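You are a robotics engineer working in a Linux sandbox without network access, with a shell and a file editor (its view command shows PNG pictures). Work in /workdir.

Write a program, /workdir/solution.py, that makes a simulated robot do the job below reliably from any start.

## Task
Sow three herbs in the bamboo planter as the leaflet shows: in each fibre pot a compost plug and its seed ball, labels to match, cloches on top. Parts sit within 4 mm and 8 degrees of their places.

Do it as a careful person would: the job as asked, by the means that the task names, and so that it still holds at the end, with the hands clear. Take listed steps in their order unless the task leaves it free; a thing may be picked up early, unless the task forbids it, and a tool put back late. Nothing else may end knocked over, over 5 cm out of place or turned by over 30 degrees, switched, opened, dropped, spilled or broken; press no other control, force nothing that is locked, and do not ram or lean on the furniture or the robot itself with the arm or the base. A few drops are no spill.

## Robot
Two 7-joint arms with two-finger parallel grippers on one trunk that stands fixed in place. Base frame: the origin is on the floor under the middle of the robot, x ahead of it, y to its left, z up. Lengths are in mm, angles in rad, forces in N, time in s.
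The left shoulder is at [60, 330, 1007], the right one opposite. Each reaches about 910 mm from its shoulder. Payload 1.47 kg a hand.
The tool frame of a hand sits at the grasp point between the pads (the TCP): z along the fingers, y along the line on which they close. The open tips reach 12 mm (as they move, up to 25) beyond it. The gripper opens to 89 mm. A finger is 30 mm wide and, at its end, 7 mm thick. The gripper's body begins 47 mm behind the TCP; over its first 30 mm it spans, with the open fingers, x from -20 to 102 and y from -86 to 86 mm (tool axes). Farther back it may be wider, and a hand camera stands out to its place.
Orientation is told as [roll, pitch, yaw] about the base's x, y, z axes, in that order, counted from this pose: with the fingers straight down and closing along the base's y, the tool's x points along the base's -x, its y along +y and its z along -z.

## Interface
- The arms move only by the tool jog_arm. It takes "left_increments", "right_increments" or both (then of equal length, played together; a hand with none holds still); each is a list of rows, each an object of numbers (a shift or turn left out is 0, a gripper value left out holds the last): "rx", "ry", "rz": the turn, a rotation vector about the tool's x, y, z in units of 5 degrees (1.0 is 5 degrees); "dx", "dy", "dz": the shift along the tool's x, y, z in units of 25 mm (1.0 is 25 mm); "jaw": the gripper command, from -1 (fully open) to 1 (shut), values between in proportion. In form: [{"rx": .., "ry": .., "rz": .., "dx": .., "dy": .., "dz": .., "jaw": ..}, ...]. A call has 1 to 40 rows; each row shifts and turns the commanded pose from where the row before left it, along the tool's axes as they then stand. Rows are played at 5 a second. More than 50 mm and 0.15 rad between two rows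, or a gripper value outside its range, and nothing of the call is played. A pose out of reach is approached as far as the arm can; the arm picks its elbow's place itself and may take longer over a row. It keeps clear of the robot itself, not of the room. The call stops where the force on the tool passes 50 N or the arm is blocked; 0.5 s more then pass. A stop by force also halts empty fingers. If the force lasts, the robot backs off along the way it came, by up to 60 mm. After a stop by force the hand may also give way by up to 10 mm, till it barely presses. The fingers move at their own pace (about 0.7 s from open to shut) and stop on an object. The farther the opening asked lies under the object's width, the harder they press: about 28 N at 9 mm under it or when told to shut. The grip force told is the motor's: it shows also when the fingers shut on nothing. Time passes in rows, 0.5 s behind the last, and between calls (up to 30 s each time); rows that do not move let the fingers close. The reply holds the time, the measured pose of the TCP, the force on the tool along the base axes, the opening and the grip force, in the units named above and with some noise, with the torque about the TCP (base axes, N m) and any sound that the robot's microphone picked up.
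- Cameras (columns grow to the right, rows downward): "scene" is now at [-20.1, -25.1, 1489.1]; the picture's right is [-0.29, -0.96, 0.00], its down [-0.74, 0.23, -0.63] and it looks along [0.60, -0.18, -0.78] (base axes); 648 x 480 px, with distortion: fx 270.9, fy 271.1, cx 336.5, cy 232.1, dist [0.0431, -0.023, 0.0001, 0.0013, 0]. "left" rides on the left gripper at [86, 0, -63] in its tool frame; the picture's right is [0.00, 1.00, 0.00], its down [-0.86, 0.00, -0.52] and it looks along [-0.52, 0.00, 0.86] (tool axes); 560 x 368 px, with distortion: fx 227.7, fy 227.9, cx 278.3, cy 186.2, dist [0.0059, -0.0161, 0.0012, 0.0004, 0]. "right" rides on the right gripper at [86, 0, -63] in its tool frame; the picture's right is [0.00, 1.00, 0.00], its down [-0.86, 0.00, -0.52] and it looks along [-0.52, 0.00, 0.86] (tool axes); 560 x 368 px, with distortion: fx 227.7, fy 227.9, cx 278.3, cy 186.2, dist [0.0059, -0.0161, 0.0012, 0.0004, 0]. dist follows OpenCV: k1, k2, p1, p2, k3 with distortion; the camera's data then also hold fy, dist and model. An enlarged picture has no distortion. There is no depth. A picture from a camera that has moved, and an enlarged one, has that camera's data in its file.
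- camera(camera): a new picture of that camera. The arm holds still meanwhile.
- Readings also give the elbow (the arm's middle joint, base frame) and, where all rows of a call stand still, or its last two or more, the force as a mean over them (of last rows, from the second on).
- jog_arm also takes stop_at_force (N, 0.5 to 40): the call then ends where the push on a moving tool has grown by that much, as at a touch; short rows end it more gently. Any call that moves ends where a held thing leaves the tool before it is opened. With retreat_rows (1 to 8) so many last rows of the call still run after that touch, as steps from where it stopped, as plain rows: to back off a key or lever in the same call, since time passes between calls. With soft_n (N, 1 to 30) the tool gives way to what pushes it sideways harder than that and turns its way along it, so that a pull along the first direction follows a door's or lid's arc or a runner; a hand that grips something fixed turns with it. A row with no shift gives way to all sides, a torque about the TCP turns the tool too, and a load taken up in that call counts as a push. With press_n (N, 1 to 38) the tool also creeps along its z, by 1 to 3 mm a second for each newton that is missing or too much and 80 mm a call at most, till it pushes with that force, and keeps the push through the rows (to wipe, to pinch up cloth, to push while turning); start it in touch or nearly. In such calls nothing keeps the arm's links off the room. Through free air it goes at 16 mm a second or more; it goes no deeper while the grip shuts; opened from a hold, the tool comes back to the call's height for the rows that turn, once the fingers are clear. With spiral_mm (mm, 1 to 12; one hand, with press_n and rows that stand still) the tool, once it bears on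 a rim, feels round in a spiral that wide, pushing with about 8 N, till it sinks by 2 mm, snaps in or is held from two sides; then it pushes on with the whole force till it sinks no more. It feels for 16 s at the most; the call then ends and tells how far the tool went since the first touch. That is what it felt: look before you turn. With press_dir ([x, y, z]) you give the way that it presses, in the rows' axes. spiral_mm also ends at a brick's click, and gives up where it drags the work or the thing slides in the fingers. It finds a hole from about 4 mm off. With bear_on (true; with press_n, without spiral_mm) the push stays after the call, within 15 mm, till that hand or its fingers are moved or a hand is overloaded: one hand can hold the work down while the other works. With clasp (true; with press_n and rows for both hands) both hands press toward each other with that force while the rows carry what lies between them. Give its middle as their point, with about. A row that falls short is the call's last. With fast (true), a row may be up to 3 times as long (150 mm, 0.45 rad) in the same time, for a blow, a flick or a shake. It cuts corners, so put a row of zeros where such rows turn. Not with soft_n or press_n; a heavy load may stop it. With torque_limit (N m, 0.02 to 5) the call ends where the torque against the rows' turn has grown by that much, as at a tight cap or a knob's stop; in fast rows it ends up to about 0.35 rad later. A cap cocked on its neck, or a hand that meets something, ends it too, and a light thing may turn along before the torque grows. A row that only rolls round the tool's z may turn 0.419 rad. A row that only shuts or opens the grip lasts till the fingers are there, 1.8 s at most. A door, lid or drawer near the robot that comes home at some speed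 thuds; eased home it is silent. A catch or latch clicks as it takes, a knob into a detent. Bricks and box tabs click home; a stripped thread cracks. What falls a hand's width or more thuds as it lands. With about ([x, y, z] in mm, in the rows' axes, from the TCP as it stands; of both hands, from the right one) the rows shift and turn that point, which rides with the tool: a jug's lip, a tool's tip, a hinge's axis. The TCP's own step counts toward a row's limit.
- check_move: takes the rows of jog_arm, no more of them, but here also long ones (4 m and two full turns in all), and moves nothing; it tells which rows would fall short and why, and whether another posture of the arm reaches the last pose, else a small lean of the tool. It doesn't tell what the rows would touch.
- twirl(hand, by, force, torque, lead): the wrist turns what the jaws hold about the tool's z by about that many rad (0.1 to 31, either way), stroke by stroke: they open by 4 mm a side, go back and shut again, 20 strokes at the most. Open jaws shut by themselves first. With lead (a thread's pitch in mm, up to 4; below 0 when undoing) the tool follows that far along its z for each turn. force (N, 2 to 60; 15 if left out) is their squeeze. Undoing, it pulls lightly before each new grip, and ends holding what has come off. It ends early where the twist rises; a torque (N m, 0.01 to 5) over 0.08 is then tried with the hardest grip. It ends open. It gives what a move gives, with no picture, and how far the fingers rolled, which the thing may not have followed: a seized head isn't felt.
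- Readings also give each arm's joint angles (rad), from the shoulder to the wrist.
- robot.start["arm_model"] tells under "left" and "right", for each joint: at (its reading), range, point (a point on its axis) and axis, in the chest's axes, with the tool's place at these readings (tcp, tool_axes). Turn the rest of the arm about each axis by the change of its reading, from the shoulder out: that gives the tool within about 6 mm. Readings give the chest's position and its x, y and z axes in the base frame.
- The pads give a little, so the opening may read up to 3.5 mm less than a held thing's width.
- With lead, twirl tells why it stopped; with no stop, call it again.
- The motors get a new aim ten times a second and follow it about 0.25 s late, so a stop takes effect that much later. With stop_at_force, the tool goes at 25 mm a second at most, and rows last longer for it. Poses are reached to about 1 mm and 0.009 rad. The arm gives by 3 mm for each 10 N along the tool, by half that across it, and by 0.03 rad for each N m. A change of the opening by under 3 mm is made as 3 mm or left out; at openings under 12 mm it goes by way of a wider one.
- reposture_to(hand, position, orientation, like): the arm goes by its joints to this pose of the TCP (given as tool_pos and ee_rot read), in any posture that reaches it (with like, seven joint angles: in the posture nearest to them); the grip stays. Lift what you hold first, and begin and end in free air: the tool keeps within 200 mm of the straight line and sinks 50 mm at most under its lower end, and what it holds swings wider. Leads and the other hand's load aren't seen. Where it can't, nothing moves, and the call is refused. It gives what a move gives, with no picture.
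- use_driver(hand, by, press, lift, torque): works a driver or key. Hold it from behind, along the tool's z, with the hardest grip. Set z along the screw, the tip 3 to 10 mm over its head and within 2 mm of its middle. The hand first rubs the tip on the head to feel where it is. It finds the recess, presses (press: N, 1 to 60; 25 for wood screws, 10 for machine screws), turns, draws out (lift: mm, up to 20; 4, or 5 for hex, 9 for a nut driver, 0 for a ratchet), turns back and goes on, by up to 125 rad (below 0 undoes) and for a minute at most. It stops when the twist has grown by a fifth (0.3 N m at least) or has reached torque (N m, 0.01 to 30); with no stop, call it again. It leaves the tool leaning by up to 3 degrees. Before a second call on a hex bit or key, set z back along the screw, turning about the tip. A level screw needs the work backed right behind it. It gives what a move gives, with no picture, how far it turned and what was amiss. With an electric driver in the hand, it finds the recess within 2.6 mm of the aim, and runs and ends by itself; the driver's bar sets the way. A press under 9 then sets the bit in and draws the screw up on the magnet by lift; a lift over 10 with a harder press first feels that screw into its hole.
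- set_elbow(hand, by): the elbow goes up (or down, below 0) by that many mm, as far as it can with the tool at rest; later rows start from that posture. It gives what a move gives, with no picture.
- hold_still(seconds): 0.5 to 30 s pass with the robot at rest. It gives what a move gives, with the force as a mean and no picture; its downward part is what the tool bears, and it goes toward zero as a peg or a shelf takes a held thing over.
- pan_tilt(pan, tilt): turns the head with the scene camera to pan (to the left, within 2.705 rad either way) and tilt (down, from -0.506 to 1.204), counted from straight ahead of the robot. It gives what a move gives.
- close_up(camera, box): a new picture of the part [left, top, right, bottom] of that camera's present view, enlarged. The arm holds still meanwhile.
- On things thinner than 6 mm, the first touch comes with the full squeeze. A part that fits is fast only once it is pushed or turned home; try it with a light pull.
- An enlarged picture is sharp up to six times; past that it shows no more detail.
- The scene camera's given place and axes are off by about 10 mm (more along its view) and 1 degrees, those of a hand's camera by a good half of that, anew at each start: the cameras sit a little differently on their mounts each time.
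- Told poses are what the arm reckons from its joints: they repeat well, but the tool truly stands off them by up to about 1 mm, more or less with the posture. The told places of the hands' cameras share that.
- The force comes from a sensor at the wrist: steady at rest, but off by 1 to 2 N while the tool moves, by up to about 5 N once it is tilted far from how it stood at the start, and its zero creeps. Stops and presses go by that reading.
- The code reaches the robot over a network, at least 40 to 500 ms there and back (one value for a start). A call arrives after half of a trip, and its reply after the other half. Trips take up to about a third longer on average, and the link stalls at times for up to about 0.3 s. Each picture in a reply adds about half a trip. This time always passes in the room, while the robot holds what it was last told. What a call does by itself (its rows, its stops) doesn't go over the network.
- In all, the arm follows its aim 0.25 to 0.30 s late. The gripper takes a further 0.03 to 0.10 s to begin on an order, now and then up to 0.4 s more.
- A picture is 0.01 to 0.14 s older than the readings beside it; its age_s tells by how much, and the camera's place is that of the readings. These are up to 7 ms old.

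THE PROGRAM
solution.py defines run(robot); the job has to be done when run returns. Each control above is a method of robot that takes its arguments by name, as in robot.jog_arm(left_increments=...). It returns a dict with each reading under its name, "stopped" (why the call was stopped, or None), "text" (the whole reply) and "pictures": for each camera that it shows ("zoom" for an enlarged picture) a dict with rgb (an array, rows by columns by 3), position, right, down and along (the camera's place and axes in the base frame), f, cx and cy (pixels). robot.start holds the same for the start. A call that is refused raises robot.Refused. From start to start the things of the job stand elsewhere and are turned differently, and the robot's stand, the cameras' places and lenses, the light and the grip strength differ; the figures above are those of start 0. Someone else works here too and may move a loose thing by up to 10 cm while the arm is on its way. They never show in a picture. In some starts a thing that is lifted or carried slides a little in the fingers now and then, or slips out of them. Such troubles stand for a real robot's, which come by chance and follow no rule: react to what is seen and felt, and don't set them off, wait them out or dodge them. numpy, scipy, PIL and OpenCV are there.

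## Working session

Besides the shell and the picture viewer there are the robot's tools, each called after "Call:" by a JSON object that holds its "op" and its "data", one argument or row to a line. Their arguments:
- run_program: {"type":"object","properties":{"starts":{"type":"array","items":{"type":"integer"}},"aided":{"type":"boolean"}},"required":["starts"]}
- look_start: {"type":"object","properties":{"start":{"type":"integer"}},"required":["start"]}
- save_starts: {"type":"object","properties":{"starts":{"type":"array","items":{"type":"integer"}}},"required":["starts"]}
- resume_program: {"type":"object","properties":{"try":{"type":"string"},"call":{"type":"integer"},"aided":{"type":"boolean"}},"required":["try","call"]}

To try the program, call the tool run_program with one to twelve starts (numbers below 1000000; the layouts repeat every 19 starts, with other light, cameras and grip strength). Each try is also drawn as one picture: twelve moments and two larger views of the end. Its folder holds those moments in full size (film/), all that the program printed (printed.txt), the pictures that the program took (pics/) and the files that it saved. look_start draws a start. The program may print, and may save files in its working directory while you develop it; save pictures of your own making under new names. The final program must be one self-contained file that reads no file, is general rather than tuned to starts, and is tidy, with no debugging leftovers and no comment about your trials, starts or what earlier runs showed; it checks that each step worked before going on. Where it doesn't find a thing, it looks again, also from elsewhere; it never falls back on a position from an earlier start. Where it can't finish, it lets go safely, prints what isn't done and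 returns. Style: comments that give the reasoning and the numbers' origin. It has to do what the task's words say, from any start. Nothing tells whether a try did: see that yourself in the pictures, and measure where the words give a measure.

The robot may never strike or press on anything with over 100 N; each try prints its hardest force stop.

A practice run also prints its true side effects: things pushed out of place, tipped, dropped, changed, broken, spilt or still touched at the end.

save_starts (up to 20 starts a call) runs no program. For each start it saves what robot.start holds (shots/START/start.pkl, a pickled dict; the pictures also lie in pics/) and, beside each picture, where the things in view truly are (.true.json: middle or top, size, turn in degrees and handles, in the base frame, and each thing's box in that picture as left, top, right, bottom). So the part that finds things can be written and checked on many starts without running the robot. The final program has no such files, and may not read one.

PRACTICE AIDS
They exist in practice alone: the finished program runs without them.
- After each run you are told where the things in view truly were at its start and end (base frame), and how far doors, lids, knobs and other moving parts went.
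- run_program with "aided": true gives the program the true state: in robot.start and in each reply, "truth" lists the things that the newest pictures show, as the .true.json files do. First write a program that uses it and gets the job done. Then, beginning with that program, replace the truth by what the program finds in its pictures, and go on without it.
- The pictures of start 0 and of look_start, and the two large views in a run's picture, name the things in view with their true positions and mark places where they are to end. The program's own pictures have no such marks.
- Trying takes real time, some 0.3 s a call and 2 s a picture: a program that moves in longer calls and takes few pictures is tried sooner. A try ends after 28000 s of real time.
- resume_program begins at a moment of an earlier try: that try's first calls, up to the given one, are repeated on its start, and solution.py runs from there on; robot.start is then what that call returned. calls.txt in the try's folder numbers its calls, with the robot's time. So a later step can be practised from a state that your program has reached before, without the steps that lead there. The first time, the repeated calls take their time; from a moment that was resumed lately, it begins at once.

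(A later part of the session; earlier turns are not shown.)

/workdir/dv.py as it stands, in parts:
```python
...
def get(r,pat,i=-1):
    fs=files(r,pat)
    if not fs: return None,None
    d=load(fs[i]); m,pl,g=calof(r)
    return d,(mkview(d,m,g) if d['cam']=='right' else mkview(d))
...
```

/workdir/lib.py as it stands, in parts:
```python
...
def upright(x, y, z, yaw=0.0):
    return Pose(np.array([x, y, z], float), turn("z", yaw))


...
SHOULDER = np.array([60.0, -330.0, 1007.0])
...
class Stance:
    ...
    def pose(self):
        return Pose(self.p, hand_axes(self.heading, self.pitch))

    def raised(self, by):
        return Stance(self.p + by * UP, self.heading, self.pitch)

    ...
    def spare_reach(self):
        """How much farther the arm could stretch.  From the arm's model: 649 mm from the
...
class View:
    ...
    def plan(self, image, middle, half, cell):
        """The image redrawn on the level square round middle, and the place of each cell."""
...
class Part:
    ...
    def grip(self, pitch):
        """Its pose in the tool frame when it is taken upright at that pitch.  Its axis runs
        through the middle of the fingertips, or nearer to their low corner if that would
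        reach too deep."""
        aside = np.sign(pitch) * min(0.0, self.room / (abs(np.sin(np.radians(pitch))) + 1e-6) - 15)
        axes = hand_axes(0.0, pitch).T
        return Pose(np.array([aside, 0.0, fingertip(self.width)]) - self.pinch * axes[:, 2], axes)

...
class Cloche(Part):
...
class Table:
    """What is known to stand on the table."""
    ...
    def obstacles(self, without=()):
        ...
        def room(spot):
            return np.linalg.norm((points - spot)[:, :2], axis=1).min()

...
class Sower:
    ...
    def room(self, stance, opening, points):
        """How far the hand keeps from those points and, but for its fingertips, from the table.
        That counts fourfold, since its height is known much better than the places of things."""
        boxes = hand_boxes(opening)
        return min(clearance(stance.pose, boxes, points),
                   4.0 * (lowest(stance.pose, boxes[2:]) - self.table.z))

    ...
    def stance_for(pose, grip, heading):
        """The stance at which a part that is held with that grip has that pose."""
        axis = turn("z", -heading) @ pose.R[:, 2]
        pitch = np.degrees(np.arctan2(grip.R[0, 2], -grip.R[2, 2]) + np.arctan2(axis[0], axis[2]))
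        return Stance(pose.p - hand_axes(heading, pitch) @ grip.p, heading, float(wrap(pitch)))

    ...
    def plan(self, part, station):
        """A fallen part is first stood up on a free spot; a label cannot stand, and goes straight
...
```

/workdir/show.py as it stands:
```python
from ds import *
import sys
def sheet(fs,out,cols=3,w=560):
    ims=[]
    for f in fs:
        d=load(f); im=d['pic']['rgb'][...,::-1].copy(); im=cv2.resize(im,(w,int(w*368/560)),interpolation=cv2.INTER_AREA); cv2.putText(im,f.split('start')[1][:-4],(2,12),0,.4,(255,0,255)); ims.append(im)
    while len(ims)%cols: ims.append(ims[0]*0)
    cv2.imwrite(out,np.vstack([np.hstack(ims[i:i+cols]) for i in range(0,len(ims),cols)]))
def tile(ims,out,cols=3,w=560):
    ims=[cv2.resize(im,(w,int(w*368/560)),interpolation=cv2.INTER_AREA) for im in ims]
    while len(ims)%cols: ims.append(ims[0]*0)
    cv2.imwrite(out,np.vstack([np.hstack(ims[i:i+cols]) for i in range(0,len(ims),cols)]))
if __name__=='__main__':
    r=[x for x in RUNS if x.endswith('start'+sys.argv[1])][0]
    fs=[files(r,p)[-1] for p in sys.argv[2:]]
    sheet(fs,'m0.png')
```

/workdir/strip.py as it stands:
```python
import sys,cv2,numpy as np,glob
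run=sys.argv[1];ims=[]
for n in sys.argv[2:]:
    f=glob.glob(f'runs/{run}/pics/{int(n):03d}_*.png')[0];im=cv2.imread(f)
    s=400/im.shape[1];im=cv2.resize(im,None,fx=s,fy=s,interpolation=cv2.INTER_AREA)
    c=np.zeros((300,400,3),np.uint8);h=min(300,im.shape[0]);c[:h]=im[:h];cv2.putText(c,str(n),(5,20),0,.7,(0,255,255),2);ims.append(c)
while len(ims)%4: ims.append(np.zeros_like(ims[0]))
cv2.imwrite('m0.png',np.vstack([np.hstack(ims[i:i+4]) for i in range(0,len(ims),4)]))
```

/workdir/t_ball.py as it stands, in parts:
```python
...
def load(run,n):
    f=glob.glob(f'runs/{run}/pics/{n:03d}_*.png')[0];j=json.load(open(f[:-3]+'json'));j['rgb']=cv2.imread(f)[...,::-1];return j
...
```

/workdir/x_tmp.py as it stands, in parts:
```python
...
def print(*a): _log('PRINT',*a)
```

```bash
cd /workdir && cat src/c_parts.py; ls runs | tail -15; ls runs/068_start124; cat runs/068_start124/printed.txt; cat t_lean.py | head -60
```

```text
# ---------------------------------------------------------------------------- the parts

STRAIGHT = 8.0  # up to this tilt, the task counts a part as upright
UPTURNED = 180.0 - STRAIGHT


class Part:
    """A part of the kit.  Its frame starts in the middle of its foot, with z up its axis.
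    The shapes were fitted to enlarged pictures of the parts."""
    name = ""
    body = None          # points whose convex hull holds the part
    stand = 0.0          # height of its foot over the table, as the kit is laid out
    marks = ()           # (feature, height, inner and outer radius) of rings that stand out
    least_mark = 0.0     # how clearly they do so at the least
    least_match = 0.6    # share of its outline that has to be found where it is loose
    least_seated = 0.66  # and in its place; the rings in an empty pot mimic half of a plug's
    sunk = 0.0           # so much of it, from the foot up, is out of sight now

    lean = 5.0    # a first guess at its tilt may be out by so much
    lying = None  # its tilt when it lies on its side
    propped = ()  # other tilts to look for it at, as it leans on something
    slant = 0.0   # let go at this tilt, it still comes to stand
    blot = None   # what stands out then: (feature, height on its axis and over the ground, radius)
    holds = ()    # heights on its axis at which it can be taken then, the best first
    bite = None   # where that point lies on the pads: (mm aside, mm from the tips)

    seat = (WELL_Y, 0.0)  # y and z of its foot in the planter's frame, once in place
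    buried = 0.0          # so much of it is out of sight there
    entry = 0.0           # from this height over the seat on, something surrounds it
    drop = 0.0            # it is let go this high over the seat
    holder = None         # the kind of part that takes it, if that is not the planter

    jaws = ()        # openings: to come down round it, to hold it, to let it go
    width = 0.0      # where it is gripped
    pinch = 0.0      # height of the fingertips on it
    room = 1.0       # how much lower a corner of pitched fingers may reach

    def __init__(self, colour=None, pose=None):
        self.colour, self.pose = colour, pose
        self.station = None  # index of the station that it sits at
        self.held = False
        self.stray = False   # whether its height and its tilt are in doubt

    def __str__(self):
        return f"{self.colour.__name__} {self.name}" if self.colour else self.name

    @property
    def height(self):
        return self.body[:, 2].max()

    @property
    def middle(self):
        return self.pose([0.0, 0.0, self.height / 2])

    @property
    def fallen(self):
        return self.lying is not None and self.pose.tilt > self.slant + STRAIGHT

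    def laid(self, middle, direction, tilt):
        """Its pose round that middle, tilted towards that bearing."""
        axes = turn("z", direction) @ turn("y", tilt)
        return Pose(middle - self.height / 2 * axes[:, 2], axes)

    def edges(self, view, pose):
        raise NotImplementedError

    def outline(self, view, pose):
        return [edge.where(edge.points[:, 2] >= self.sunk) for edge in self.edges(view, pose)]

    def fit(self, views, start, moves, reach, pivot=None):
        """Fit it near start, searching reach mm wide at first and 1 mm at last."""
        reaches = np.geomspace(reach, 1.0, 2 + int(np.log2(reach) * 1.3))
        return fit_outline(views, self.outline, start, moves, reaches,
                           pivot=(0.0, 0.0, self.sunk if pivot is None else pivot))

    def locate(self, views, start, reach):
        """Fit it where it rests, near start."""
        moves = freedom(10, 10, 5, self.lean, 2 * self.lean) if self.stray else freedom(10, 10, 0.5)
        return self.fit(views, start, moves, reach)

    def headings(self, pose):
        """Headings of the hand at which the fingers fit it."""
        if STRAIGHT < pose.tilt < UPTURNED:
            return np.array([0.0, 180.0]) + bearing(pose.R[:, 2])
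        return np.arange(0.0, 360.0, 15.0)

    def straightened(self):
        """Its pose once the fingers have closed on it, which takes out a slight lean."""
        if self.pose.tilt > STRAIGHT:
            return self.pose
        return upright(*self.pose([0.0, 0.0, self.pinch]) - self.pinch * UP, self.pose.yaw)

    def grip(self, pitch):
        """Its pose in the tool frame when it is taken upright at that pitch.  Its axis runs
        through the middle of the fingertips, or nearer to their low corner if that would
        reach too deep."""
        aside = np.sign(pitch) * min(0.0, self.room / (abs(np.sin(np.radians(pitch))) + 1e-6) - 15)
        axes = hand_axes(0.0, pitch).T
        return Pose(np.array([aside, 0.0, fingertip(self.width)]) - self.pinch * axes[:, 2], axes)

    def righting_grip(self, pitch, height):
        """The same for a part that is taken fallen and stands upright at that pitch."""
        aside, depth = self.bite
        low_side = np.sign(pitch * (self.pose.tilt - abs(pitch)))  # of the pads, as they take it
        point = np.array([low_side * aside, 0.0, fingertip(self.width) - depth])
        axes = hand_axes(0.0, pitch).T
        return Pose(point - height * axes[:, 2], axes)


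class Pot(Part):
    name = "fibre pot"
    wall, rim = lathe((19.8, 0), (28.8, 56)), lathe((31.7, 57.4), (31.2, 59.0))
    body = np.vstack([wall, rim])
    marks, least_mark = ((light, 58.5, 29.0, 32.0),), 0.10
    lying, blot, holds, bite = 79.0, (fibre, 34.0, 26.0, 36.0), (50.0,), (0.0, 12.0)
    seat, buried, entry = (WELL_Y, -26.0), 34.0, 26.0
    # The rim gives 1.3 mm to the newton and cracks at 47 mm.  This holds it at 51 mm with 8 N.
    jaws, width, pinch, room = (78.0, 48.5, 70.0), 51.0, 35.0, 4.0

    def edges(self, view, pose):
        oval = np.array([1.0, self.width / 62.0 if self.held else 1.0, 1.0])
        wall, rim = self.wall * oval, self.rim * oval
        lip = Edge(*trace(circle(29.5, 59.0, 96)[::-1] * oval, 2.0), tan, 0.2)
        eye = pose.inverse()(view.camera.p)
        # The lip shows against the shaded inside only on the camera's side.
        return [silhouette(view, pose, rim, tan, 0.12, behind=wall),
                silhouette(view, pose, wall, tan, 0.10, behind=rim),
                lip.where((lip.points[:, :2] @ eye[:2] > 0) & (eye[2] > self.height))]


class Plug(Part):
    name = "compost plug"
    body = lathe((15.1, 0), (22.5, 40.8), (21.0, 43))
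    marks, least_mark = ((dark, 26.0, 0.0, 22.0),), 0.35
    lying, blot, holds, bite = 80.0, (dark, 24.0, 19.0, 19.0), (38.0,), (0.0, 10.0)
    # The fingers do not fit into the pot beside it: they stop 2 mm over the rim.
    seat, buried, entry, drop = (WELL_Y, -23.0), 36.0, 55.0, 24.0
    holder, pinch = Pot, 34.0
    # With no room for a finger at its side, a fallen one is taken any way round, as if it
    # stood.  It is 56 mm from corner to corner then, and the fingers turn it as they close.
    hemmed_in = False

    @property
    def jaws(self):
        return (66.0, 39.0, 62.0) if self.hemmed_in else (60.0, 40.0, 52.0)

    @property
    def width(self):
        return 52.0 if self.hemmed_in else 44.0

    def straightened(self):
        return self.laid(self.middle, 0.0, 0.0) if self.hemmed_in else super().straightened()

    def edges(self, view, pose):
        eye = pose.inverse()(view.camera.p)
        shape = silhouette(view, pose, self.body, dark, 0.2)
        if self.sunk:  # in the pot, a black gap borders it on the camera's side
            shape = shape.where(shape.points[:, :2] @ eye[:2] < 0)
        hole = Edge(*trace(circle(10.4, 41.0, 96), 1.5), dark, 0.15)
        return [shape, hole] if eye[2] > 80.0 else [shape]


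class Ball(Part):
    name = "seed ball"
    body = lathe(*[(9 * np.sin(a), 9 - 9 * np.cos(a)) for a in np.linspace(0.01, np.pi, 13)])
    stand, least_mark, least_match, lean = 12.0, 0.15, 0.8, 0.0
    # The fingers stop 1 mm over the plug, and the ball falls into its hollow.
    seat, buried, entry, drop = (WELL_Y, 8.0), 8.0, 24.0, 8.0
    holder = Plug
    jaws, width, pinch = (34.0, 13.0, 24.0), 17.0, 5.0

    @property
    def marks(self):
        return ((self.colour, 9.0, 0.0, 9.0),)

    def edges(self, view, pose):
        feature, contrast = (lit(self.colour), 0.025) if self.sunk else (self.colour, 0.05)
        return [silhouette(view, pose, self.body, feature, contrast, 1.0)]


class Label(Part):
    name = "label"
    face = ([(8 * np.cos(a), 85 + 8 * np.sin(a)) for a in np.linspace(0, np.pi, 9)]
            + [(side, z) for side in (-8, 8) for z in (9, 35, 60)] + [(-2.5, 0), (2.5, 0)])
    body = np.array([[x, y, z] for x, z in face for y in (-1.1, 1.1)])
    stand, sunk = 8.0, 22.0  # in a block that is 30 mm high
    least_mark, least_seated = 0.06, 0.72
    seat, buried, entry = (SLOT_Y, -26.0), 26.0, 26.0
    jaws, width, pinch, room = (20.0, 0.0, 16.0), 2.0, 73.0, 15.0

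    @property
    def marks(self):
        return [(self.colour, z, 0.0, 4.0) for z in (30.0, 45.0, 70.0, 88.0)]

    def edges(self, view, pose):
        shown = np.maximum(self.body, [-np.inf, -np.inf, self.sunk])
        shape = silhouette(view, pose, shown, unprinted(self.colour), 0.04, 1.0)
        # Seen edge on, only its two short ends tell where it is along the line of sight.
        return [shape, shape.where(np.repeat(np.flatnonzero(abs(shape.ahead[:, 1]) > 0.8), 6))]

    def locate(self, views, start, reach):
        moves = freedom(10, 10, 5, 5, 20) if self.stray else freedom(10, 10, 0.5, 2, 20)
        return max((self.fit(views, upright(*start.p, yaw), moves, reach)
                    for yaw in range(0, 180, 30)), key=lambda fit: fit.match)

    def headings(self, pose):
        return np.array([-90.0, 90.0]) + bearing(pose.R[:, 1])  # its faces are printed alike


class FlatLabel(Label):
    """A label that has fallen on its face.  The fingers can only get at its edges, with the
    corner that touches the table, so its y runs across its width."""
    body = Label.body @ turn("z", 90.0)
    stand, sunk, marks = 0.0, 0.0, ()
    least_match = 0.7  # one half of it can pass for the whole at a steep tilt
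    lying, propped = 90.0, (40.0,)  # on a pot's rim
    holds, bite = (80.0, 60.0, 40.0, 15.0, 70.0, 50.0, 28.0, 86.0), (13.0, 2.0)
    seat, drop = (SLOT_Y, -26.0, 90.0), 8.0  # the drop keeps pitched fingers off the pot
    jaws, width = (23.0, 9.0, 23.0), 16.0
    locate = Part.locate

    @property
    def blot(self):
        return unprinted(self.colour), 85.0, 1.0, 8.0

    def lettering(self, views, pose):
        """The share of its colour that gives way to letters, where all three names run."""
        y, z = np.meshgrid(np.arange(-3.0, 4.0), np.arange(60.0, 80.0))
        points = pose(np.stack([0 * y, y, z], axis=-1))

        def amount(feature):
            return 1e-6 + sum(view.sample(view.map(feature), view.project(points))
                              [view.sees(points)].sum() for view in views)

        return 1.0 - amount(self.colour) / amount(unprinted(self.colour))

    def right_way_round(self, views, pose):
        """Its two ends look much alike from afar, but only its upper half is printed."""
        end_for_end = pose @ Pose(self.height * UP, turn("x", 180.0))
        return max(pose, end_for_end, key=lambda either: self.lettering(views, either))


class Cloche(Part):
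    name = "cloche"
    knob = lathe((8.8, 65.6), (8.8, 79.2), (7.8, 80))
    dome = lathe((39.1, 0), *[(37.6 * np.cos(a), 39.0 + 27.3 * np.sin(a))
                              for a in np.radians(np.arange(0, 80, 10))])
    ring = lathe((39.1, 0), (39.1, 4.5))
    body = np.vstack([knob, dome])
    marks, least_mark = ((green, 72.0, 0.0, 10.0),), 0.06
    # Toppled, it rests on its dome and its knob, and is taken across its wall.  The hand cannot
    # turn it all the way back, but with its centre of mass about 38 mm up and its foot 39 mm
    # out, it rights itself from anything under 45 degrees.
    lying, blot, holds, bite = 133.0, (green, 73.0, 10.0, 10.0), (25.0,), (0.0, 10.0)
    slant = 36.0
    entry, pinch = 32.0, 67.0

    @property
    def jaws(self):
        return (FULL_OPENING, 71.0, FULL_OPENING) if self.fallen else (44.0, 10.0, 40.0)

    @property
    def width(self):
        return 76.0 if self.fallen else 17.0

    def edges(self, view, pose):
        # From the side of its mouth, the dome hides the knob but the green ring shows.
        near = self.knob if pose.inverse()(view.camera.p)[2] > 0.0 else self.ring
        return [silhouette(view, pose, near, green, 0.05, 1.0),
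                silhouette(view, pose, self.dome, glass, 0.025, 3.0, behind=near)]


def find_marks(view, marks, least, middle, half):
    """The places in the level square round middle over which those marks stand out best."""
    if not marks:
        return []
    cell = max(half / 200.0, 1.0)
    score = 0.0
    for feature, z, inner, outer in marks:
        image, places = view.plan(view.map(feature), middle + z * UP, half, cell)
        free = view.plan(view.free, middle + z * UP, half, cell)[0]
        steps = np.arange(-int((outer + 8) / cell), int((outer + 8) / cell) + 1) * cell
        r = np.hypot(*np.meshgrid(steps, steps))
        means, shown = [], 1.0
        for area in ((r >= inner) & (r <= outer),
                     (np.abs(r - outer - 5) <= 3) | (np.abs(r - inner + 5) <= 3)):
            kernel = (area / area.sum()).astype(np.float32)
            share = cv2.filter2D(free, -1, kernel)
            means.append(cv2.filter2D(image * free, -1, kernel) / np.maximum(share, 0.01))
            shown = shown * (share > 0.6)
        score = score + shown * (means[0] - means[1]) / len(marks)
    peaks = np.argwhere((score == maximum_filter(score, int(24 / cell))) & (score > least))
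    return [np.r_[places[row, column, :2], middle[2]]
            for row, column in sorted(peaks, key=lambda peak: -score[tuple(peak)])[:8]]


def find_standing(view, part, middle, half):
    """Fits of parts like this one that stand in the level square round middle."""
    fits = [part.locate([view], upright(*place), 8.0)
            for place in find_marks(view, part.marks, part.least_mark, middle, half)]
    return [fit for fit in fits if fit.match > part.least_match and fit.seen > 0.5]


def guess_stray(view, part, middle, half):
    """Rough poses for a part that may also lean, lie, stand on its head, or rest somewhat
    higher or lower than middle."""
    guesses = [part.locate([view], upright(*place), 8.0).pose
               for place in find_marks(view, part.marks, part.least_mark, middle, half)]
    for tilt in (part.lying, *part.propped) if part.lying else ():
        feature, along, rise, radius = part.blot
        rise += along * (np.cos(np.radians(tilt)) - np.cos(np.radians(part.lying)))
        for place in find_marks(view, [(feature, rise, 0.0, radius)], 0.03, middle, half)[:4]:
            # From one direction to the next, the foot moves by 20 mm.
            for direction in np.arange(0.0, 360.0, np.degrees(20.0 / along)):
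                pose = part.laid(place + rise * UP, direction, tilt)
                guesses.append(pose.shifted((part.height / 2 - along) * pose.R[:, 2]))
            if isinstance(part, (Pot, Plug)):
                guesses.append(part.laid(place + part.height / 2 * UP, 0.0, 180.0))
    return guesses


def find_stray(views, part, guesses):
    """The fits that come of those guesses.  Pictures from two places tell the part's height,
    so it has to show in both."""
    moves = freedom(10, 10, 10, 2 * part.lean, 4 * part.lean)
    fits = [part.fit(views, guess, moves, 12.0, part.height / 2) for guess in guesses]
    return [fit for fit in fits if fit.match > part.least_match and fit.seen > 0.75]
067_start3
067_start5
067_start6
068_start124
068_start125
068_start126
068_start127
068_start128
068_start129
068_start130
068_start131
068_start132
068_start133
068_start134
068_start135
calls.txt
film
film.png
pics
printed.txt
solution.py
Station 3: the cloche is not where it was.
The hand finds no cloche that it can get at.
The hand finds no cloche that it can get at.
Not done: the cloche at station 3.
from dl import *
import lib,time
from lib import *
def state(run,n):
    L=[dview(f) for f in pics(run,f'{n-1:03d}_*',f'{n:03d}_*')];e=L[-1][0]
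    T=lib.Table(PP(e['planter']));T.leaflet=PP(e['leaflet'])
    d0,_=dview(pics(run,'011_*')[0]);T.parts=d0['P'];T.note_layout();T.parts=e['P']
    w=Sower.__new__(Sower);w.table=T;return w,[v for _,v in L],e
if __name__=='__main__':
  for run,n in(('065_start1',57),('065_start9',48),('065_start11',46)):
    w,views,e=state(run,n);T=w.table
    r=T.notice_stray(views,Label,red,e['pose'][0]);print(run,r)
    if not r:
        tr=[x for x in e['truth'] if 'basil' in x['name']][0];print(tr['centre'],tr['tilt']);continue
    p=T.parts[-1];print(T.planter.inverse()(p.pose([[0,0,0],[0,0,93]])).round(),p.pose.tilt);pts=T.obstacles([p])
    for opening in(23,19):
      out=[]
      for h in (91,85,80,70,60,50,40,30,15,8):
        best=(-9,)
        for pitch in range(-180,180,3):
            g=p.righting_grip(pitch,h)
            for hd in p.headings(p.pose):
                s=w.stance_for(p.pose,g,hd)
                if -38<s.pitch<66 and s.spare_reach()>10: best=max(best,(round(min(w.room(s,opening,pts),w.room(s.raised(34),opening,pts)),1),round(s.pitch)))
        out.append((h,*[float(x) for x in best]))
      print(opening,out)
```

View /workdir/runs/068_start124/film.png

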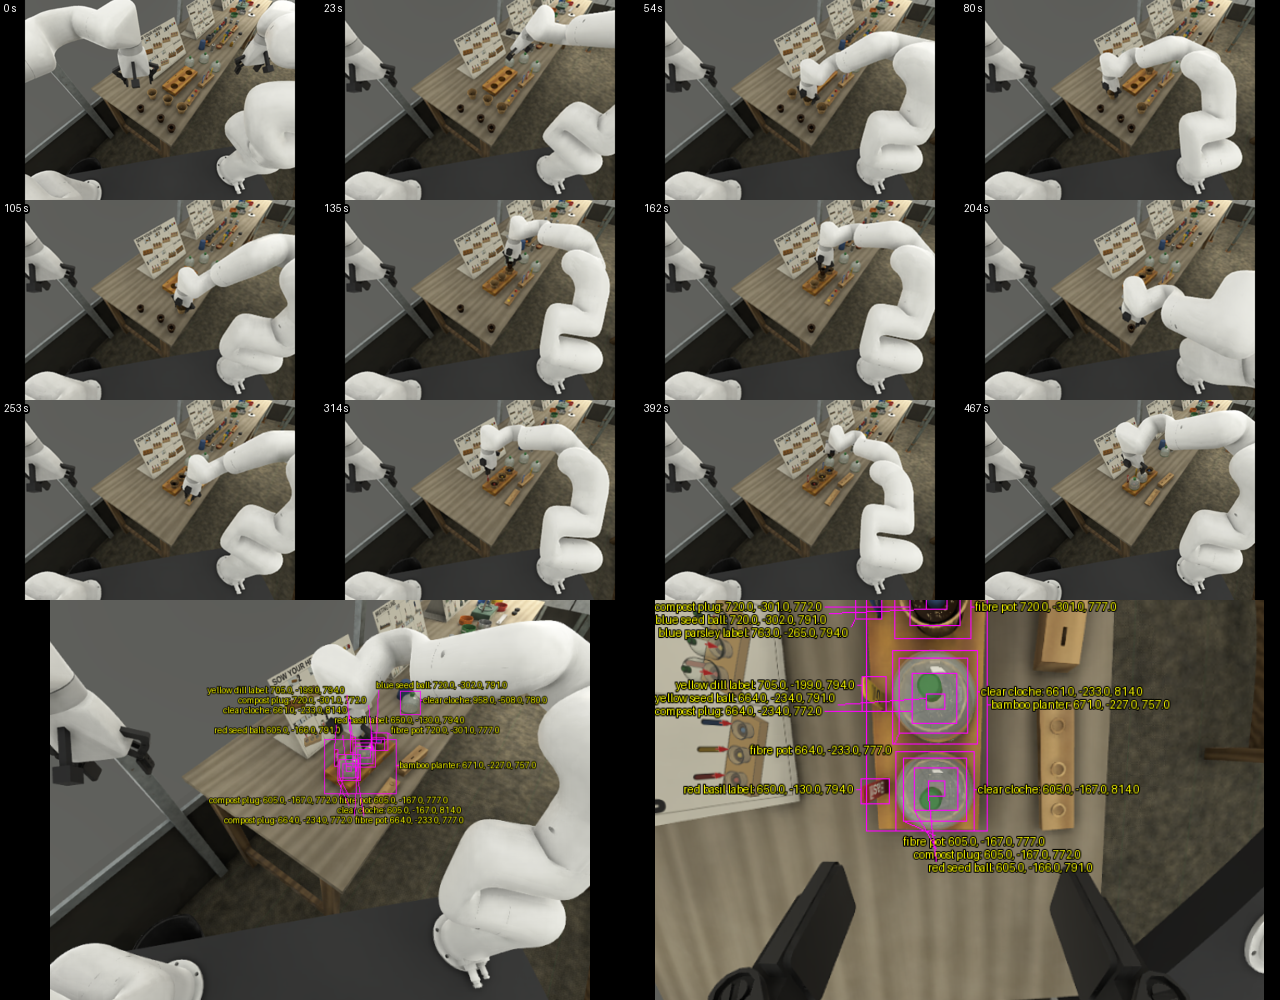

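```bash
cd /workdir && ls runs/068_start124/pics | grep png | tail -40; tail -70 runs/068_start124/calls.txt | cut -c1-200; ls runs/068_start124/film
```

```text
119_zoom.png
127_zoom.png
137_zoom.png
142_zoom.png
149_zoom.png
153_zoom.png
158_zoom.png
165_zoom.png
169_zoom.png
174_zoom.png
180_zoom.png
186_zoom.png
190_zoom.png
197_zoom.png
203_zoom.png
207_zoom.png
209_zoom.png
215_zoom.png
222_zoom.png
226_zoom.png
228_zoom.png
229_zoom.png
236_zoom.png
245_zoom.png
249_zoom.png
251_zoom.png
252_zoom.png
259_zoom.png
264_zoom.png
268_zoom.png
275_zoom.png
279_zoom.png
284_zoom.png
286_zoom.png
292_zoom.png
296_zoom.png
301_zoom.png
304_right.png
308_right.png
310_right.png
203 345.3 s jog_arm
204 346.5 s jog_arm
205 347.7 s jog_arm
206 350.5 s jog_arm
207 351.5 s jog_arm
208 353.3 s jog_arm
209 353.4 s close_up
210 354.6 s jog_arm
211 358.0 s jog_arm
212 359.2 s jog_arm
213 359.3 s close_up
214 361.5 s jog_arm
215 361.6 s close_up
216 361.9 s close_up
217 364.6 s jog_arm
218 365.9 s jog_arm
219 367.4 s jog_arm
220 371.1 s jog_arm
221 373.7 s jog_arm
222 373.8 s close_up
223 375.5 s jog_arm
224 378.3 s jog_arm
225 379.3 s jog_arm
226 381.1 s jog_arm
227 381.2 s close_up
228 383.0 s jog_arm
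229 386.0 s jog_arm
230 388.0 s jog_arm
231 388.1 s close_up
232 390.4 s jog_arm
233 392.1 s jog_arm
234 393.7 s jog_arm
235 398.0 s jog_arm
236 400.6 s jog_arm
237 400.7 s close_up
238 403.8 s jog_arm
239 404.8 s jog_arm
240 406.6 s jog_arm
241 406.7 s close_up
242 408.1 s jog_arm
243 411.9 s jog_arm
244 414.6 s jog_arm
245 414.6 s close_up
246 415.9 s jog_arm
247 416.0 s close_up
248 418.3 s jog_arm
249 420.0 s jog_arm
250 421.6 s jog_arm
251 426.1 s jog_arm
252 427.5 s jog_arm
253 427.6 s close_up
254 430.6 s jog_arm
255 431.6 s jog_arm
256 433.4 s jog_arm
257 433.5 s close_up
258 434.9 s jog_arm
259 438.3 s jog_arm
260 440.9 s jog_arm
261 440.9 s close_up
262 442.4 s jog_arm
263 448.0 s jog_arm
264 448.1 s camera
265 454.2 s jog_arm
266 455.9 s jog_arm
267 457.1 s jog_arm
268 457.4 s camera
269 459.6 s jog_arm
270 459.7 s camera
271 466.1 s jog_arm
272 467.3 s jog_arm
00_0s.png
01_23s.png
02_54s.png
03_80s.png
04_105s.png
05_135s.png
06_162s.png
07_204s.png
08_253s.png
09_314s.png
10_392s.png
11_467s.png
```

```bash
cd /workdir && cat src/[a-z]_*.py > lib.py && cat > t_far.py <<'E'
from lib import *
import sys
def mk(px,py,yaw):
    T=Table(upright(px,py,774,yaw)); w=Sower.__new__(Sower); w.table=T; return w,T
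w,T=mk(671,-227,-49.4)
c=Cloche(None,upright(958,-508,740)); T.parts=[c]
print(np.linalg.norm((c.pose.p-SHOULDER)[:2]))
for pitch in range(20,100,5):
    g=c.grip(pitch)
    best=max((( w.stance_for(c.pose,g,h).spare_reach(),h) for h in np.arange(0,360,5.)))
    s=w.stance_for(c.pose,g,best[1])
    seat=T.seat(c,2)
    ps=[(round(w.stance_for(seat,g,h).spare_reach()),round(w.room(w.stance_for(seat,g,h),40,T.obstacles([c])))) for h in np.arange(0,360,45.)]
    print(pitch,np.round(best,1),round(s.raised(34).spare_reach(),1),round(s.raised(129).spare_reach(),1),round(w.room(s,44,T.obstacles([c])),1),ps)
print(w.plan(c,2))
E
python t_far.py; python - <<'E'
import pickle
d=pickle.load(open('/workdir/shots/0/start.pkl','rb'))
import pprint
pprint.pprint(d['arm_model']['right'])
E
```

```text
915.4714632362934
{'at': [-1.34879, -0.34872, 0.79168, 2.13192, 0.25656, 1.2699, 2.47453],
 'axis': [[0.0, 0.0, 1.0],
          [0.9755, 0.2201, 0.0],
          [-0.0752, 0.3333, 0.9398],
          [0.5382, 0.807, -0.2431],
          [0.7507, -0.5901, -0.2969],
          [0.6178, 0.7864, -0.0008],
          [-0.001, -0.0003, -1.0]],
 'point': [[60.0, -330.0, 0.0],
           [60.0, -330.0, 0.0],
           [38.0, -232.3, 275.4],
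           [82.0, -257.9, 288.0],
           [368.9, -458.3, 257.8],
           [368.9, -458.3, 257.8],
           [428.5, -505.3, 160.8]],
 'range': [[-3.05433, 3.05433],
           [-2.02458, 2.05949],
           [-3.05433, 3.05433],
           [-0.05236, 3.15905],
           [-3.05433, 3.05433],
           [-1.65806, 3.10669],
           [-3.05433, 3.05433]],
 'slides': [False, False, False, False, False, False, False],
 'tcp': [428.4, -505.3, 11.0],
 'tool_axes': [[-1.0, -0.0011, 0.001],
               [-0.0011, 1.0, -0.0003],
               [-0.001, -0.0003, -1.0]]}Traceback (most recent call last):
  File "/workdir/t_far.py", line 13, in <module>
    ps=[(round(w.stance_for(seat,g,h).spare_reach()),round(w.room(w.stance_for(seat,g,h),40,T.obstacles([c])))) for h in np.arange(0,360,45.)]
         ~~~~~^^^^^^^^^^^^^^^^^^^^^^^^^^^^^^^^^^^^^^
OverflowError: cannot convert float infinity to integer
```

```bash
cd /workdir && python strip.py 068_start124 301 304 308 310; ls shots; cat chk.py; cat x_sab.py | head -80; cat exp.sh build.sh
```

```text
0
1
10
11
12
13
14
15
16
17
18
2
3
4
5
6
7
8
9
import numpy as np,sys
def chk(n,pl,yaw,parts):
    """parts: 15 xyz in the order printed (pot, plug, ball, label, cloche) x3"""
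    a=np.radians(yaw);R=np.array([[np.cos(a),-np.sin(a)],[np.sin(a),np.cos(a)]])
    P=np.array(parts,float).reshape(3,5,3);Z=[777,772,791,794,814];w=[0]*5;ok=True
    for k in range(5):
        used=[]
        for i in range(3):
            q=R.T@(P[i,k,:2]-pl);y=46.15 if k==3 else -10.8
            s=int(np.argmin([abs(q[0]-x) for x in(-88,0,88)]));used.append(s)
            d=np.linalg.norm([q[0]-(-88,0,88)[s],q[1]-y,P[i,k,2]-Z[k]]);w[k]=max(w[k],d)
        if sorted(used)!=[0,1,2] or (k in(2,3) and used!=[0,1,2]): ok=False
    print(n,'OK ' if ok and max(w)<4 else 'BAD',np.round(w,1))
if __name__=='__main__':
  for l in sys.stdin:
    if l.strip():
        v=[float(x) for x in l.split()];chk(int(v[0]),np.array(v[1:3]),v[3],v[4:])

# dev only: let go of a part in mid-air, to exercise the recovery
import random as _rnd
class _RS(_R):
    def jog_arm(s,**kw):
        w=_S.get('w'); rows=kw.get('right_increments'); load=w and w.arm.load
        if load and rows and len(rows)>7 and len(kw)==1 and _SAB.get(load.name,0)>0 and not getattr(w,'_relay',0) and not load.stray:
            _SAB[load.name]-=1; k=min(_RNG.randint(_LO,_HI),len(rows)-4)
            rows=[dict(r) for r in rows[:k+2]]; rows[k]['jaw']=float(1-2*load.jaws[0]/89)
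            _R.__getattr__(s,'jog_arm')(right_increments=rows+[{}]*3)
            _log('SABOTAGE',load,k)
            return _R.__getattr__(s,'jog_arm')(right_increments=[{'jaw':float(1-2*load.jaws[1]/89)}])
        return _R.__getattr__(s,'jog_arm')(**kw)
def run(robot):
    global _RNG
    _RNG=_rnd.Random(_SEED+int(robot.start['right_tool_pos'][0]*10))
    r=_RS(robot)
    try:
        if 'restore' in globals():
            w=restore(r); w.survey=lambda:None
            try: w.sow(_KINDS) if 0 else w.sow()
            except Setback as e: print('Giving up',e); w.let_go()
            w.report()
        else: _run(r)
    except _Done: pass
    except Exception: _log(_tb.format_exc()); raise
class _Done(Exception): pass
_fill=Sower.fill
def _f(s,kind,st):
    if kind.name==_STOP: raise _Done
    _fill(s,kind,st)
Sower.fill=_f
def print(*a): _log('PRINT',*a)
cat src/[a-z]_*.py debug.py $1 > solution.py; python -c "import ast;ast.parse(open('solution.py').read())"
cat src/[a-z]_*.py > solution.py
[ "$1" = dev ] && cat debug.py >> solution.py
python -c "import ast;ast.parse(open('solution.py').read())"; wc -l solution.py
```

View /workdir/m0.png

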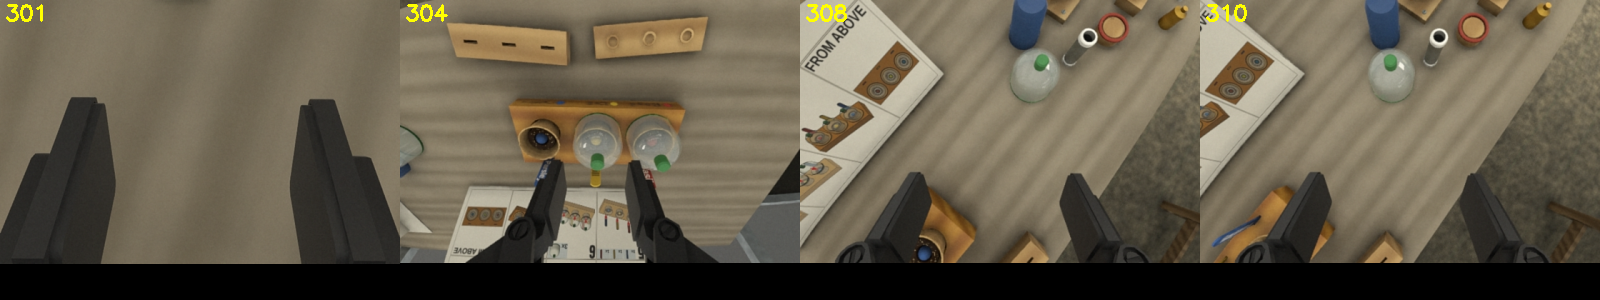

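```bash
cd /workdir && sed -i 's/(round(w.stance_for(seat,g,h).spare_reach()),/(round(max(-999,w.stance_for(seat,g,h).spare_reach())),/' t_far.py && python t_far.py; cat debug.py
```

```text
915.4714632362934
20 [-114.1  170. ] -116.4 -130.6 214.1 [(-999, 67), (-11, 67), (48, 67), (109, 67), (137, 67), (114, 67), (55, 67), (-6, 67)]
25 [-94.4 170. ] -96.1 -108.9 210.2 [(-999, 67), (-29, 67), (45, 67), (123, 67), (158, 67), (129, 67), (54, 67), (-22, 67)]
30 [-76. 170.] -76.9 -88.1 202.8 [(-999, 67), (-47, 67), (41, 67), (135, 67), (177, 67), (143, 67), (52, 67), (-39, 67)]
35 [-59.2 170. ] -59.4 -68.5 195.3 [(-999, 67), (-65, 67), (37, 67), (147, 67), (195, 67), (156, 67), (50, 67), (-56, 67)]
40 [-44.5 170. ] -43.7 -50.5 187.8 [(-999, 67), (-82, 67), (33, 67), (157, 67), (211, 67), (168, 67), (48, 67), (-72, 67)]
45 [-32. 170.] -30.3 -34.4 173.6 [(-999, 67), (-99, 67), (28, 67), (166, 67), (224, 67), (178, 67), (45, 67), (-87, 67)]
50 [-22.1 170. ] -19.2 -20.5 158.6 [(-999, 67), (-115, 67), (23, 67), (174, 67), (235, 67), (187, 67), (41, 67), (-102, 67)]
55 [-14.8 170. ] -10.8 -8.9 143.7 [(-999, 67), (-130, 67), (18, 67), (180, 67), (242, 67), (194, 67), (37, 67), (-117, 67)]
60 [-10.5 170. ] -5.2 0.0 128.3 [(-999, 67), (-144, 67), (12, 67), (185, 67), (246, 67), (199, 67), (33, 67), (-130, 67)]
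65 [ -8.7 160. ] -2.8 5.0 103.7 [(-999, 66), (-158, 66), (6, 66), (188, 67), (247, 67), (203, 66), (28, 67), (-143, 66)]
70 [ -7.5 155. ] -1.4 7.6 82.3 [(-999, 66), (-170, 66), (1, 66), (190, 66), (244, 66), (206, 66), (23, 66), (-155, 66)]
75 [ -6.3 185. ] -0.2 9.7 119.3 [(-999, 66), (-181, 66), (-5, 66), (190, 66), (239, 66), (207, 66), (18, 66), (-165, 66)]
80 [ -5.1 185. ] 1.1 11.7 112.2 [(-999, 62), (-191, 66), (-11, 59), (188, 59), (241, 59), (206, 66), (12, 66), (-175, 66)]
85 [ -3.9 155. ] 2.1 12.8 18.1 [(-999, 53), (-200, 59), (-18, 47), (185, 45), (248, 50), (203, 66), (6, 61), (-183, 66)]
90 [ -2.8 180. ] 3.3 13.2 86.4 [(-999, 44), (-207, 50), (-24, 32), (181, 29), (253, 41), (199, 63), (0, 53), (-190, 62)]
95 [ -1.6 170. ] 4.5 12.4 6.7 [(-999, 35), (-213, 42), (-29, 16), (175, 9), (254, 31), (193, 56), (-6, 44), (-196, 55)]
None


# ---- development layer (not part of the final program)
import pickle as _pickle, time as _time, traceback as _tb, builtins as _b
np.set_printoptions(precision=2, suppress=True, linewidth=200)
_LOG=open('log.txt','w'); _S={'n':0,'calls':0,'truth':[],'t':0,'tag':''}
def _log(*a): _LOG.write(f"[{_S['calls']} {_S['t']:.0f}s] "+' '.join(str(x) for x in a)+'\n'); _LOG.flush()
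def print(*a): _log('PRINT',*a); _b.print(*a)
class _R:
    def __init__(s,r): s.r=r; s.start=r.start; s.Refused=r.Refused
    def __getattr__(s,k):
        f=getattr(s.r,k)
        def g(**kw):
            assert _S['calls']<900,'dev cap'
            rep=f(**kw); _S['calls']+=1; _S['t']=rep.get('time',_S['t'])
            if rep.get('truth'): _S['truth']=rep['truth']
            if k in('camera','close_up'):
                pic=dict(list(rep['pictures'].values())[0]); pic['png']=cv2.imencode('.png',pic.pop('rgb')[...,::-1])[1]; _S['n']+=1
                w=_S['w']; a=w.arm; P=lambda p:None if p is None else (p.p,p.R)
                _pickle.dump(dict(pic=pic,cam=kw['camera'],truth=rep.get('truth'),pose=P(a.tool),width=a.opening,mount=P(a.mount),gains=a.gains,grip=P(a.grip) if a.load else None,planter=P(w.table.planter) if w.table else None,leaflet=P(w.table.leaflet) if w.table else None,
                    parts=[(type(p).__name__,p.colour and p.colour.__name__,P(p.pose),p.station,p.sunk,p is a.load) for p in w.table.parts] if w.table else []),open(f"{_S['n']:03d}_{_S['tag']}.pkl",'wb'))
            else:
                ex=[l[:160] for l in rep['text'].split('\n') if not l.startswith(('left','right','time','chest','head'))]
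                if ex: _log('   reply',ex,rep.get('right_tool_pos'),rep.get('right_force'),rep.get('right_grip_width'))
                _S['rep']=rep
            return rep
        return g
def _wrap(cls,name,post):
    f=getattr(cls,name)
    def g(self,*a,**k):
        old=_S['tag']
        if name in('line_up','inspect'): _S['tag']=f"{type(a[0]).__name__}{a[1]}_{name}"
        if name=='take': _S['tag']=f"{type(a[0]).__name__}_take"
        if name in('search','survey'): _S['tag']=name
        try: r=f(self,*a,**k); post(self,r,*a,**k)
        finally: _S['tag']=old
        return r
    setattr(cls,name,g)
def _truth(key,near):
    T=[t for t in _S['truth'] if key in t['name']]
    if not T: return ''
    t=min(T,key=lambda t:np.linalg.norm(near-t['centre'])); return f"| est-true {near-t['centre']} tilt {t['tilt']}"
def _mv(s,r,*goals,**k):
    g=goals[-1]; e=s.tool.p-g.p; w=Rotation.from_matrix(s.tool.R@g.pose.R.T).as_rotvec(degrees=True); rep=_S['rep']
    _log('  move',g.p.round(1),round(g.heading),round(g.pitch,1),'top',round(max(x.p[2] for x in goals)),k,'err',e.round(1),w.round(1),'q',np.round(rep['right_joint angles'],1),'F',rep['right_force'],s.opening,s.squeeze,'' if r else 'STOPPED')
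_wrap(Arm,'move',_mv)
_wrap(Arm,'set_jaws',lambda s,r,o:_log('  jaws',o,s.opening,s.squeeze))
_pf=Part.fit
def _fit(s,view,start,moves,reach,pivot=None):
    f=_pf(s,view,start,moves,reach,pivot)
    if s.pose is not None and (type(s) is not Label or pivot) and 'inspect' not in _S['tag']: _log('  fit',_S['n'],s,f'm {f.match:.2f} seen {f.seen:.2f} d',(f.pose.p-start.p)@_S['w'].table.planter.R,f'tilt {f.pose.tilt:.1f}',_truth(s.name,f.pose([0,0,s.height/2])))
    return f
Part.fit=_fit
_wrap(Label,'locate',lambda s,f,v,p,r:s.pose is not None and _log('  fit',_S['n'],s,f'm {f.match:.2f} d',f.pose.p-p.p,f'tilt {f.pose.tilt:.1f} yaw {f.pose.yaw:.1f}',_truth(s.name,f.pose([0,0,s.height/2]))))
_wrap(Table,'try_seat',lambda s,r,v,p,st:_log('  SEAT',_S['n'],p,st,r,*([(s.seat(p,st).inverse()(p.middle))[:2],round(p.pose.tilt,1)] if r else [])))
_wrap(Table,"track_planter",lambda s,r,*a:_log("  planter",r,s.planter.p,round(s.planter.yaw,2)))
_wrap(Table,'notice_stray',lambda s,r,*a:_log('STRAY',r,*([s.parts[-1],type(s.parts[-1]).__name__,s.parts[-1].pose.p,round(s.parts[-1].pose.tilt),s.parts[-1].station,_truth(s.parts[-1].name,s.parts[-1].middle)] if r else [])))
_wrap(Sower,'survey',lambda s,r:_log('SURVEY',len(s.table.parts),s.table.planter.p,round(s.table.planter.yaw,1),'mount',s.arm.mount.p,Rotation.from_matrix(s.arm.mount.R).as_rotvec(degrees=True),[h.__name__ for h in s.table.herbs],s.table.leaflet and s.table.leaflet.p,[(str(p),p.pose.p.round().tolist()) for p in s.table.parts]))
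_sm=solve_mount
def solve_mount(x):
    r=_sm(x); _log('misfit',r[2]); return r
_wrap(Sower,'search',lambda s,r,*a:None)
_wrap(Sower,'plan',lambda s,r,p,st:_log('PLAN',p,st,p.pose.p.round(),type(p).__name__,'tilt',round(p.pose.tilt),*(['take',round(r.take.heading),round(r.take.pitch),'put',round(r.put.heading),round(r.put.pitch),r.put.p.round(),r.seats] if r else ['none'])))
_wrap(Sower,'take',lambda s,r,*a:None)
_wrap(Sower,'line_up',lambda s,r,*a:None)
_wrap(Sower,'inspect',lambda s,r,p,st:_log('INSPECT',p,st,round(s.table.miss(p,st),2),(s.table.seat(p,st).inverse()(p.middle))[:2],round(p.pose.tilt,1)))
_init=Sower.__init__
def _i(s,r): _S['w']=s; _init(s,r)
Sower.__init__=_i
_run=run
def run(robot):
    try: _run(_R(robot))
    except Exception: _log(_tb.format_exc()); raise
    _log('END cpu',_time.process_time())
```

```bash
cd /workdir && ls shots/10 shots/10/pics; python - <<'E'
import json,glob
f=glob.glob('/workdir/shots/10/pics/*scene*.true.json')[0]
d=json.load(open(f))
for t in (d if isinstance(d,list) else d.get('things',d)): print(t)
E
nproc; sed -n 1,60p dl.py
```

```text
shots/10:
pics
start.pkl

shots/10/pics:
000_left.json
000_left.png
000_left.true.json
000_right.json
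000_right.png
000_right.true.json
000_scene.json
000_scene.png
000_scene.true.json
{'name': 'bamboo planter', 'centre': [670.0, -227.0, 757.0], 'size': [276.0, 116.0, 34.0], 'yaw': -50.0, 'tilt': 0, 'foot_top_z': [740.0, 774.0], 'box': [307, 171, 377, 235]}
{'name': 'fibre pot', 'centre': [415.0, -174.0, 769.0], 'size': [62.0, 62.0, 58.0], 'yaw': -55.0, 'tilt': 0, 'foot_top_z': [740.0, 798.0], 'box': [339, 245, 360, 270]}
{'name': 'compost plug', 'centre': [300.0, -90.0, 761.0], 'size': [45.0, 45.0, 43.0], 'yaw': -59.0, 'tilt': 0, 'foot_top_z': [740.0, 783.0], 'box': [323, 291, 339, 310]}
{'name': 'red seed ball', 'centre': [547.0, -307.0, 761.0], 'size': [18.0, 18.0, 18.0], 'yaw': -44.0, 'tilt': 0, 'foot_top_z': [752.0, 770.0]}
{'name': 'red basil label', 'centre': [637.0, -409.0, 794.0], 'size': [16.0, 2.0, 93.0], 'yaw': -53.0, 'tilt': 2, 'foot_top_z': [748.0, 841.0]}
{'name': 'clear cloche', 'centre': [759.0, -525.0, 780.0], 'size': [77.0, 77.0, 80.0], 'yaw': -56.0, 'tilt': 0, 'foot_top_z': [740.0, 820.0]}
{'name': 'fibre pot', 'centre': [489.0, -102.0, 769.0], 'size': [62.0, 62.0, 58.0], 'yaw': -54.0, 'tilt': 0, 'foot_top_z': [740.0, 798.0], 'box': [310, 231, 330, 255]}
{'name': 'compost plug', 'centre': [372.0, -40.0, 761.0], 'size': [45.0, 45.0, 43.0], 'yaw': -29.0, 'tilt': 0, 'foot_top_z': [740.0, 783.0], 'box': [300, 272, 316, 291]}
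{'name': 'yellow seed ball', 'centre': [475.0, -237.0, 761.0], 'size': [18.0, 18.0, 18.0], 'yaw': -44.0, 'tilt': 0, 'foot_top_z': [752.0, 770.0], 'box': [360, 238, 365, 243]}
{'name': 'yellow dill label', 'centre': [667.0, -449.0, 794.0], 'size': [16.0, 2.0, 93.0], 'yaw': -53.0, 'tilt': 2, 'foot_top_z': [748.0, 841.0]}
{'name': 'clear cloche', 'centre': [848.0, -341.0, 780.0], 'size': [77.0, 77.0, 80.0], 'yaw': -53.0, 'tilt': 0, 'foot_top_z': [740.0, 820.0], 'box': [350, 151, 369, 175]}
{'name': 'fibre pot', 'centre': [556.0, -9.0, 769.0], 'size': [62.0, 62.0, 58.0], 'yaw': -28.0, 'tilt': 0, 'foot_top_z': [740.0, 798.0], 'box': [277, 222, 297, 244]}
{'name': 'compost plug', 'centre': [461.0, 73.0, 761.0], 'size': [45.0, 45.0, 43.0], 'yaw': -20.0, 'tilt': 0, 'foot_top_z': [740.0, 783.0], 'box': [257, 256, 273, 273]}
{'name': 'blue seed ball', 'centre': [511.0, -272.0, 761.0], 'size': [18.0, 18.0, 18.0], 'yaw': -44.0, 'tilt': 0, 'foot_top_z': [752.0, 770.0], 'box': [367, 228, 372, 233]}
{'name': 'blue parsley label', 'centre': [607.0, -369.0, 794.0], 'size': [16.0, 2.0, 93.0], 'yaw': -53.0, 'tilt': 2, 'foot_top_z': [748.0, 841.0]}
{'name': 'clear cloche', 'centre': [872.0, -472.0, 780.0], 'size': [77.0, 77.0, 80.0], 'yaw': -40.0, 'tilt': 0, 'foot_top_z': [740.0, 820.0], 'box': [378, 142, 395, 163]}
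2
"helpers for runs made with debug.py"
from dv import *
from show import tile
import lib
def PP(t): return None if t is None else Pose(*t)
def dview(f):
    d=load(f); v=View(d['pic'],PP(d['mount']) if d['cam']=='right' else None,d['gains'] if d['cam']=='right' else 1.0)
    if d['cam']=='right':
        for b in hand_boxes(d['width'])[:6]: v.hide(PP(d['pose'])(box_corners(*b)),2.0)
    ps=[]
    for k,c,p,st,sunk,held in d['parts']:
        q=getattr(lib,k)(c and getattr(lib,c),PP(p)); q.station=st; q.sunk=sunk; q.held=held
        if held: q.pose=PP(d['pose'])@PP(d['grip'])
        ps.append(q)
    d['P']=ps; return d,v
def pics(run,*pats): return [f for p in pats for f in sorted(glob.glob(f'runs/{run}/{p}.pkl'))]
def overlay(f,s=1.5):
    d,v=dview(f); im=draw(v,lambda v,p:[],None,s=s)
    if d['planter']: draw(v,planter_outline(False),PP(d['planter']),im,s,(255,255,0))
    for p in d['P']:
        if v.sees(p.middle[None])[0] or p.held: draw(v,p.outline,p.pose,im,s,(0,0,255) if p.held else (0,255,0))
    cv2.putText(im,f.split('/')[-1][:-4],(2,16),0,.6,(255,0,255),2); return im
if __name__=='__main__':
    fs=pics(sys.argv[1],*[(p.zfill(3)+'_*' if p.isdigit() else p) for p in sys.argv[2:]]); tile([overlay(f) for f in fs[:12]],'m0.png',3 if len(fs)>4 else 2,600 if len(fs)>4 else 840)
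```

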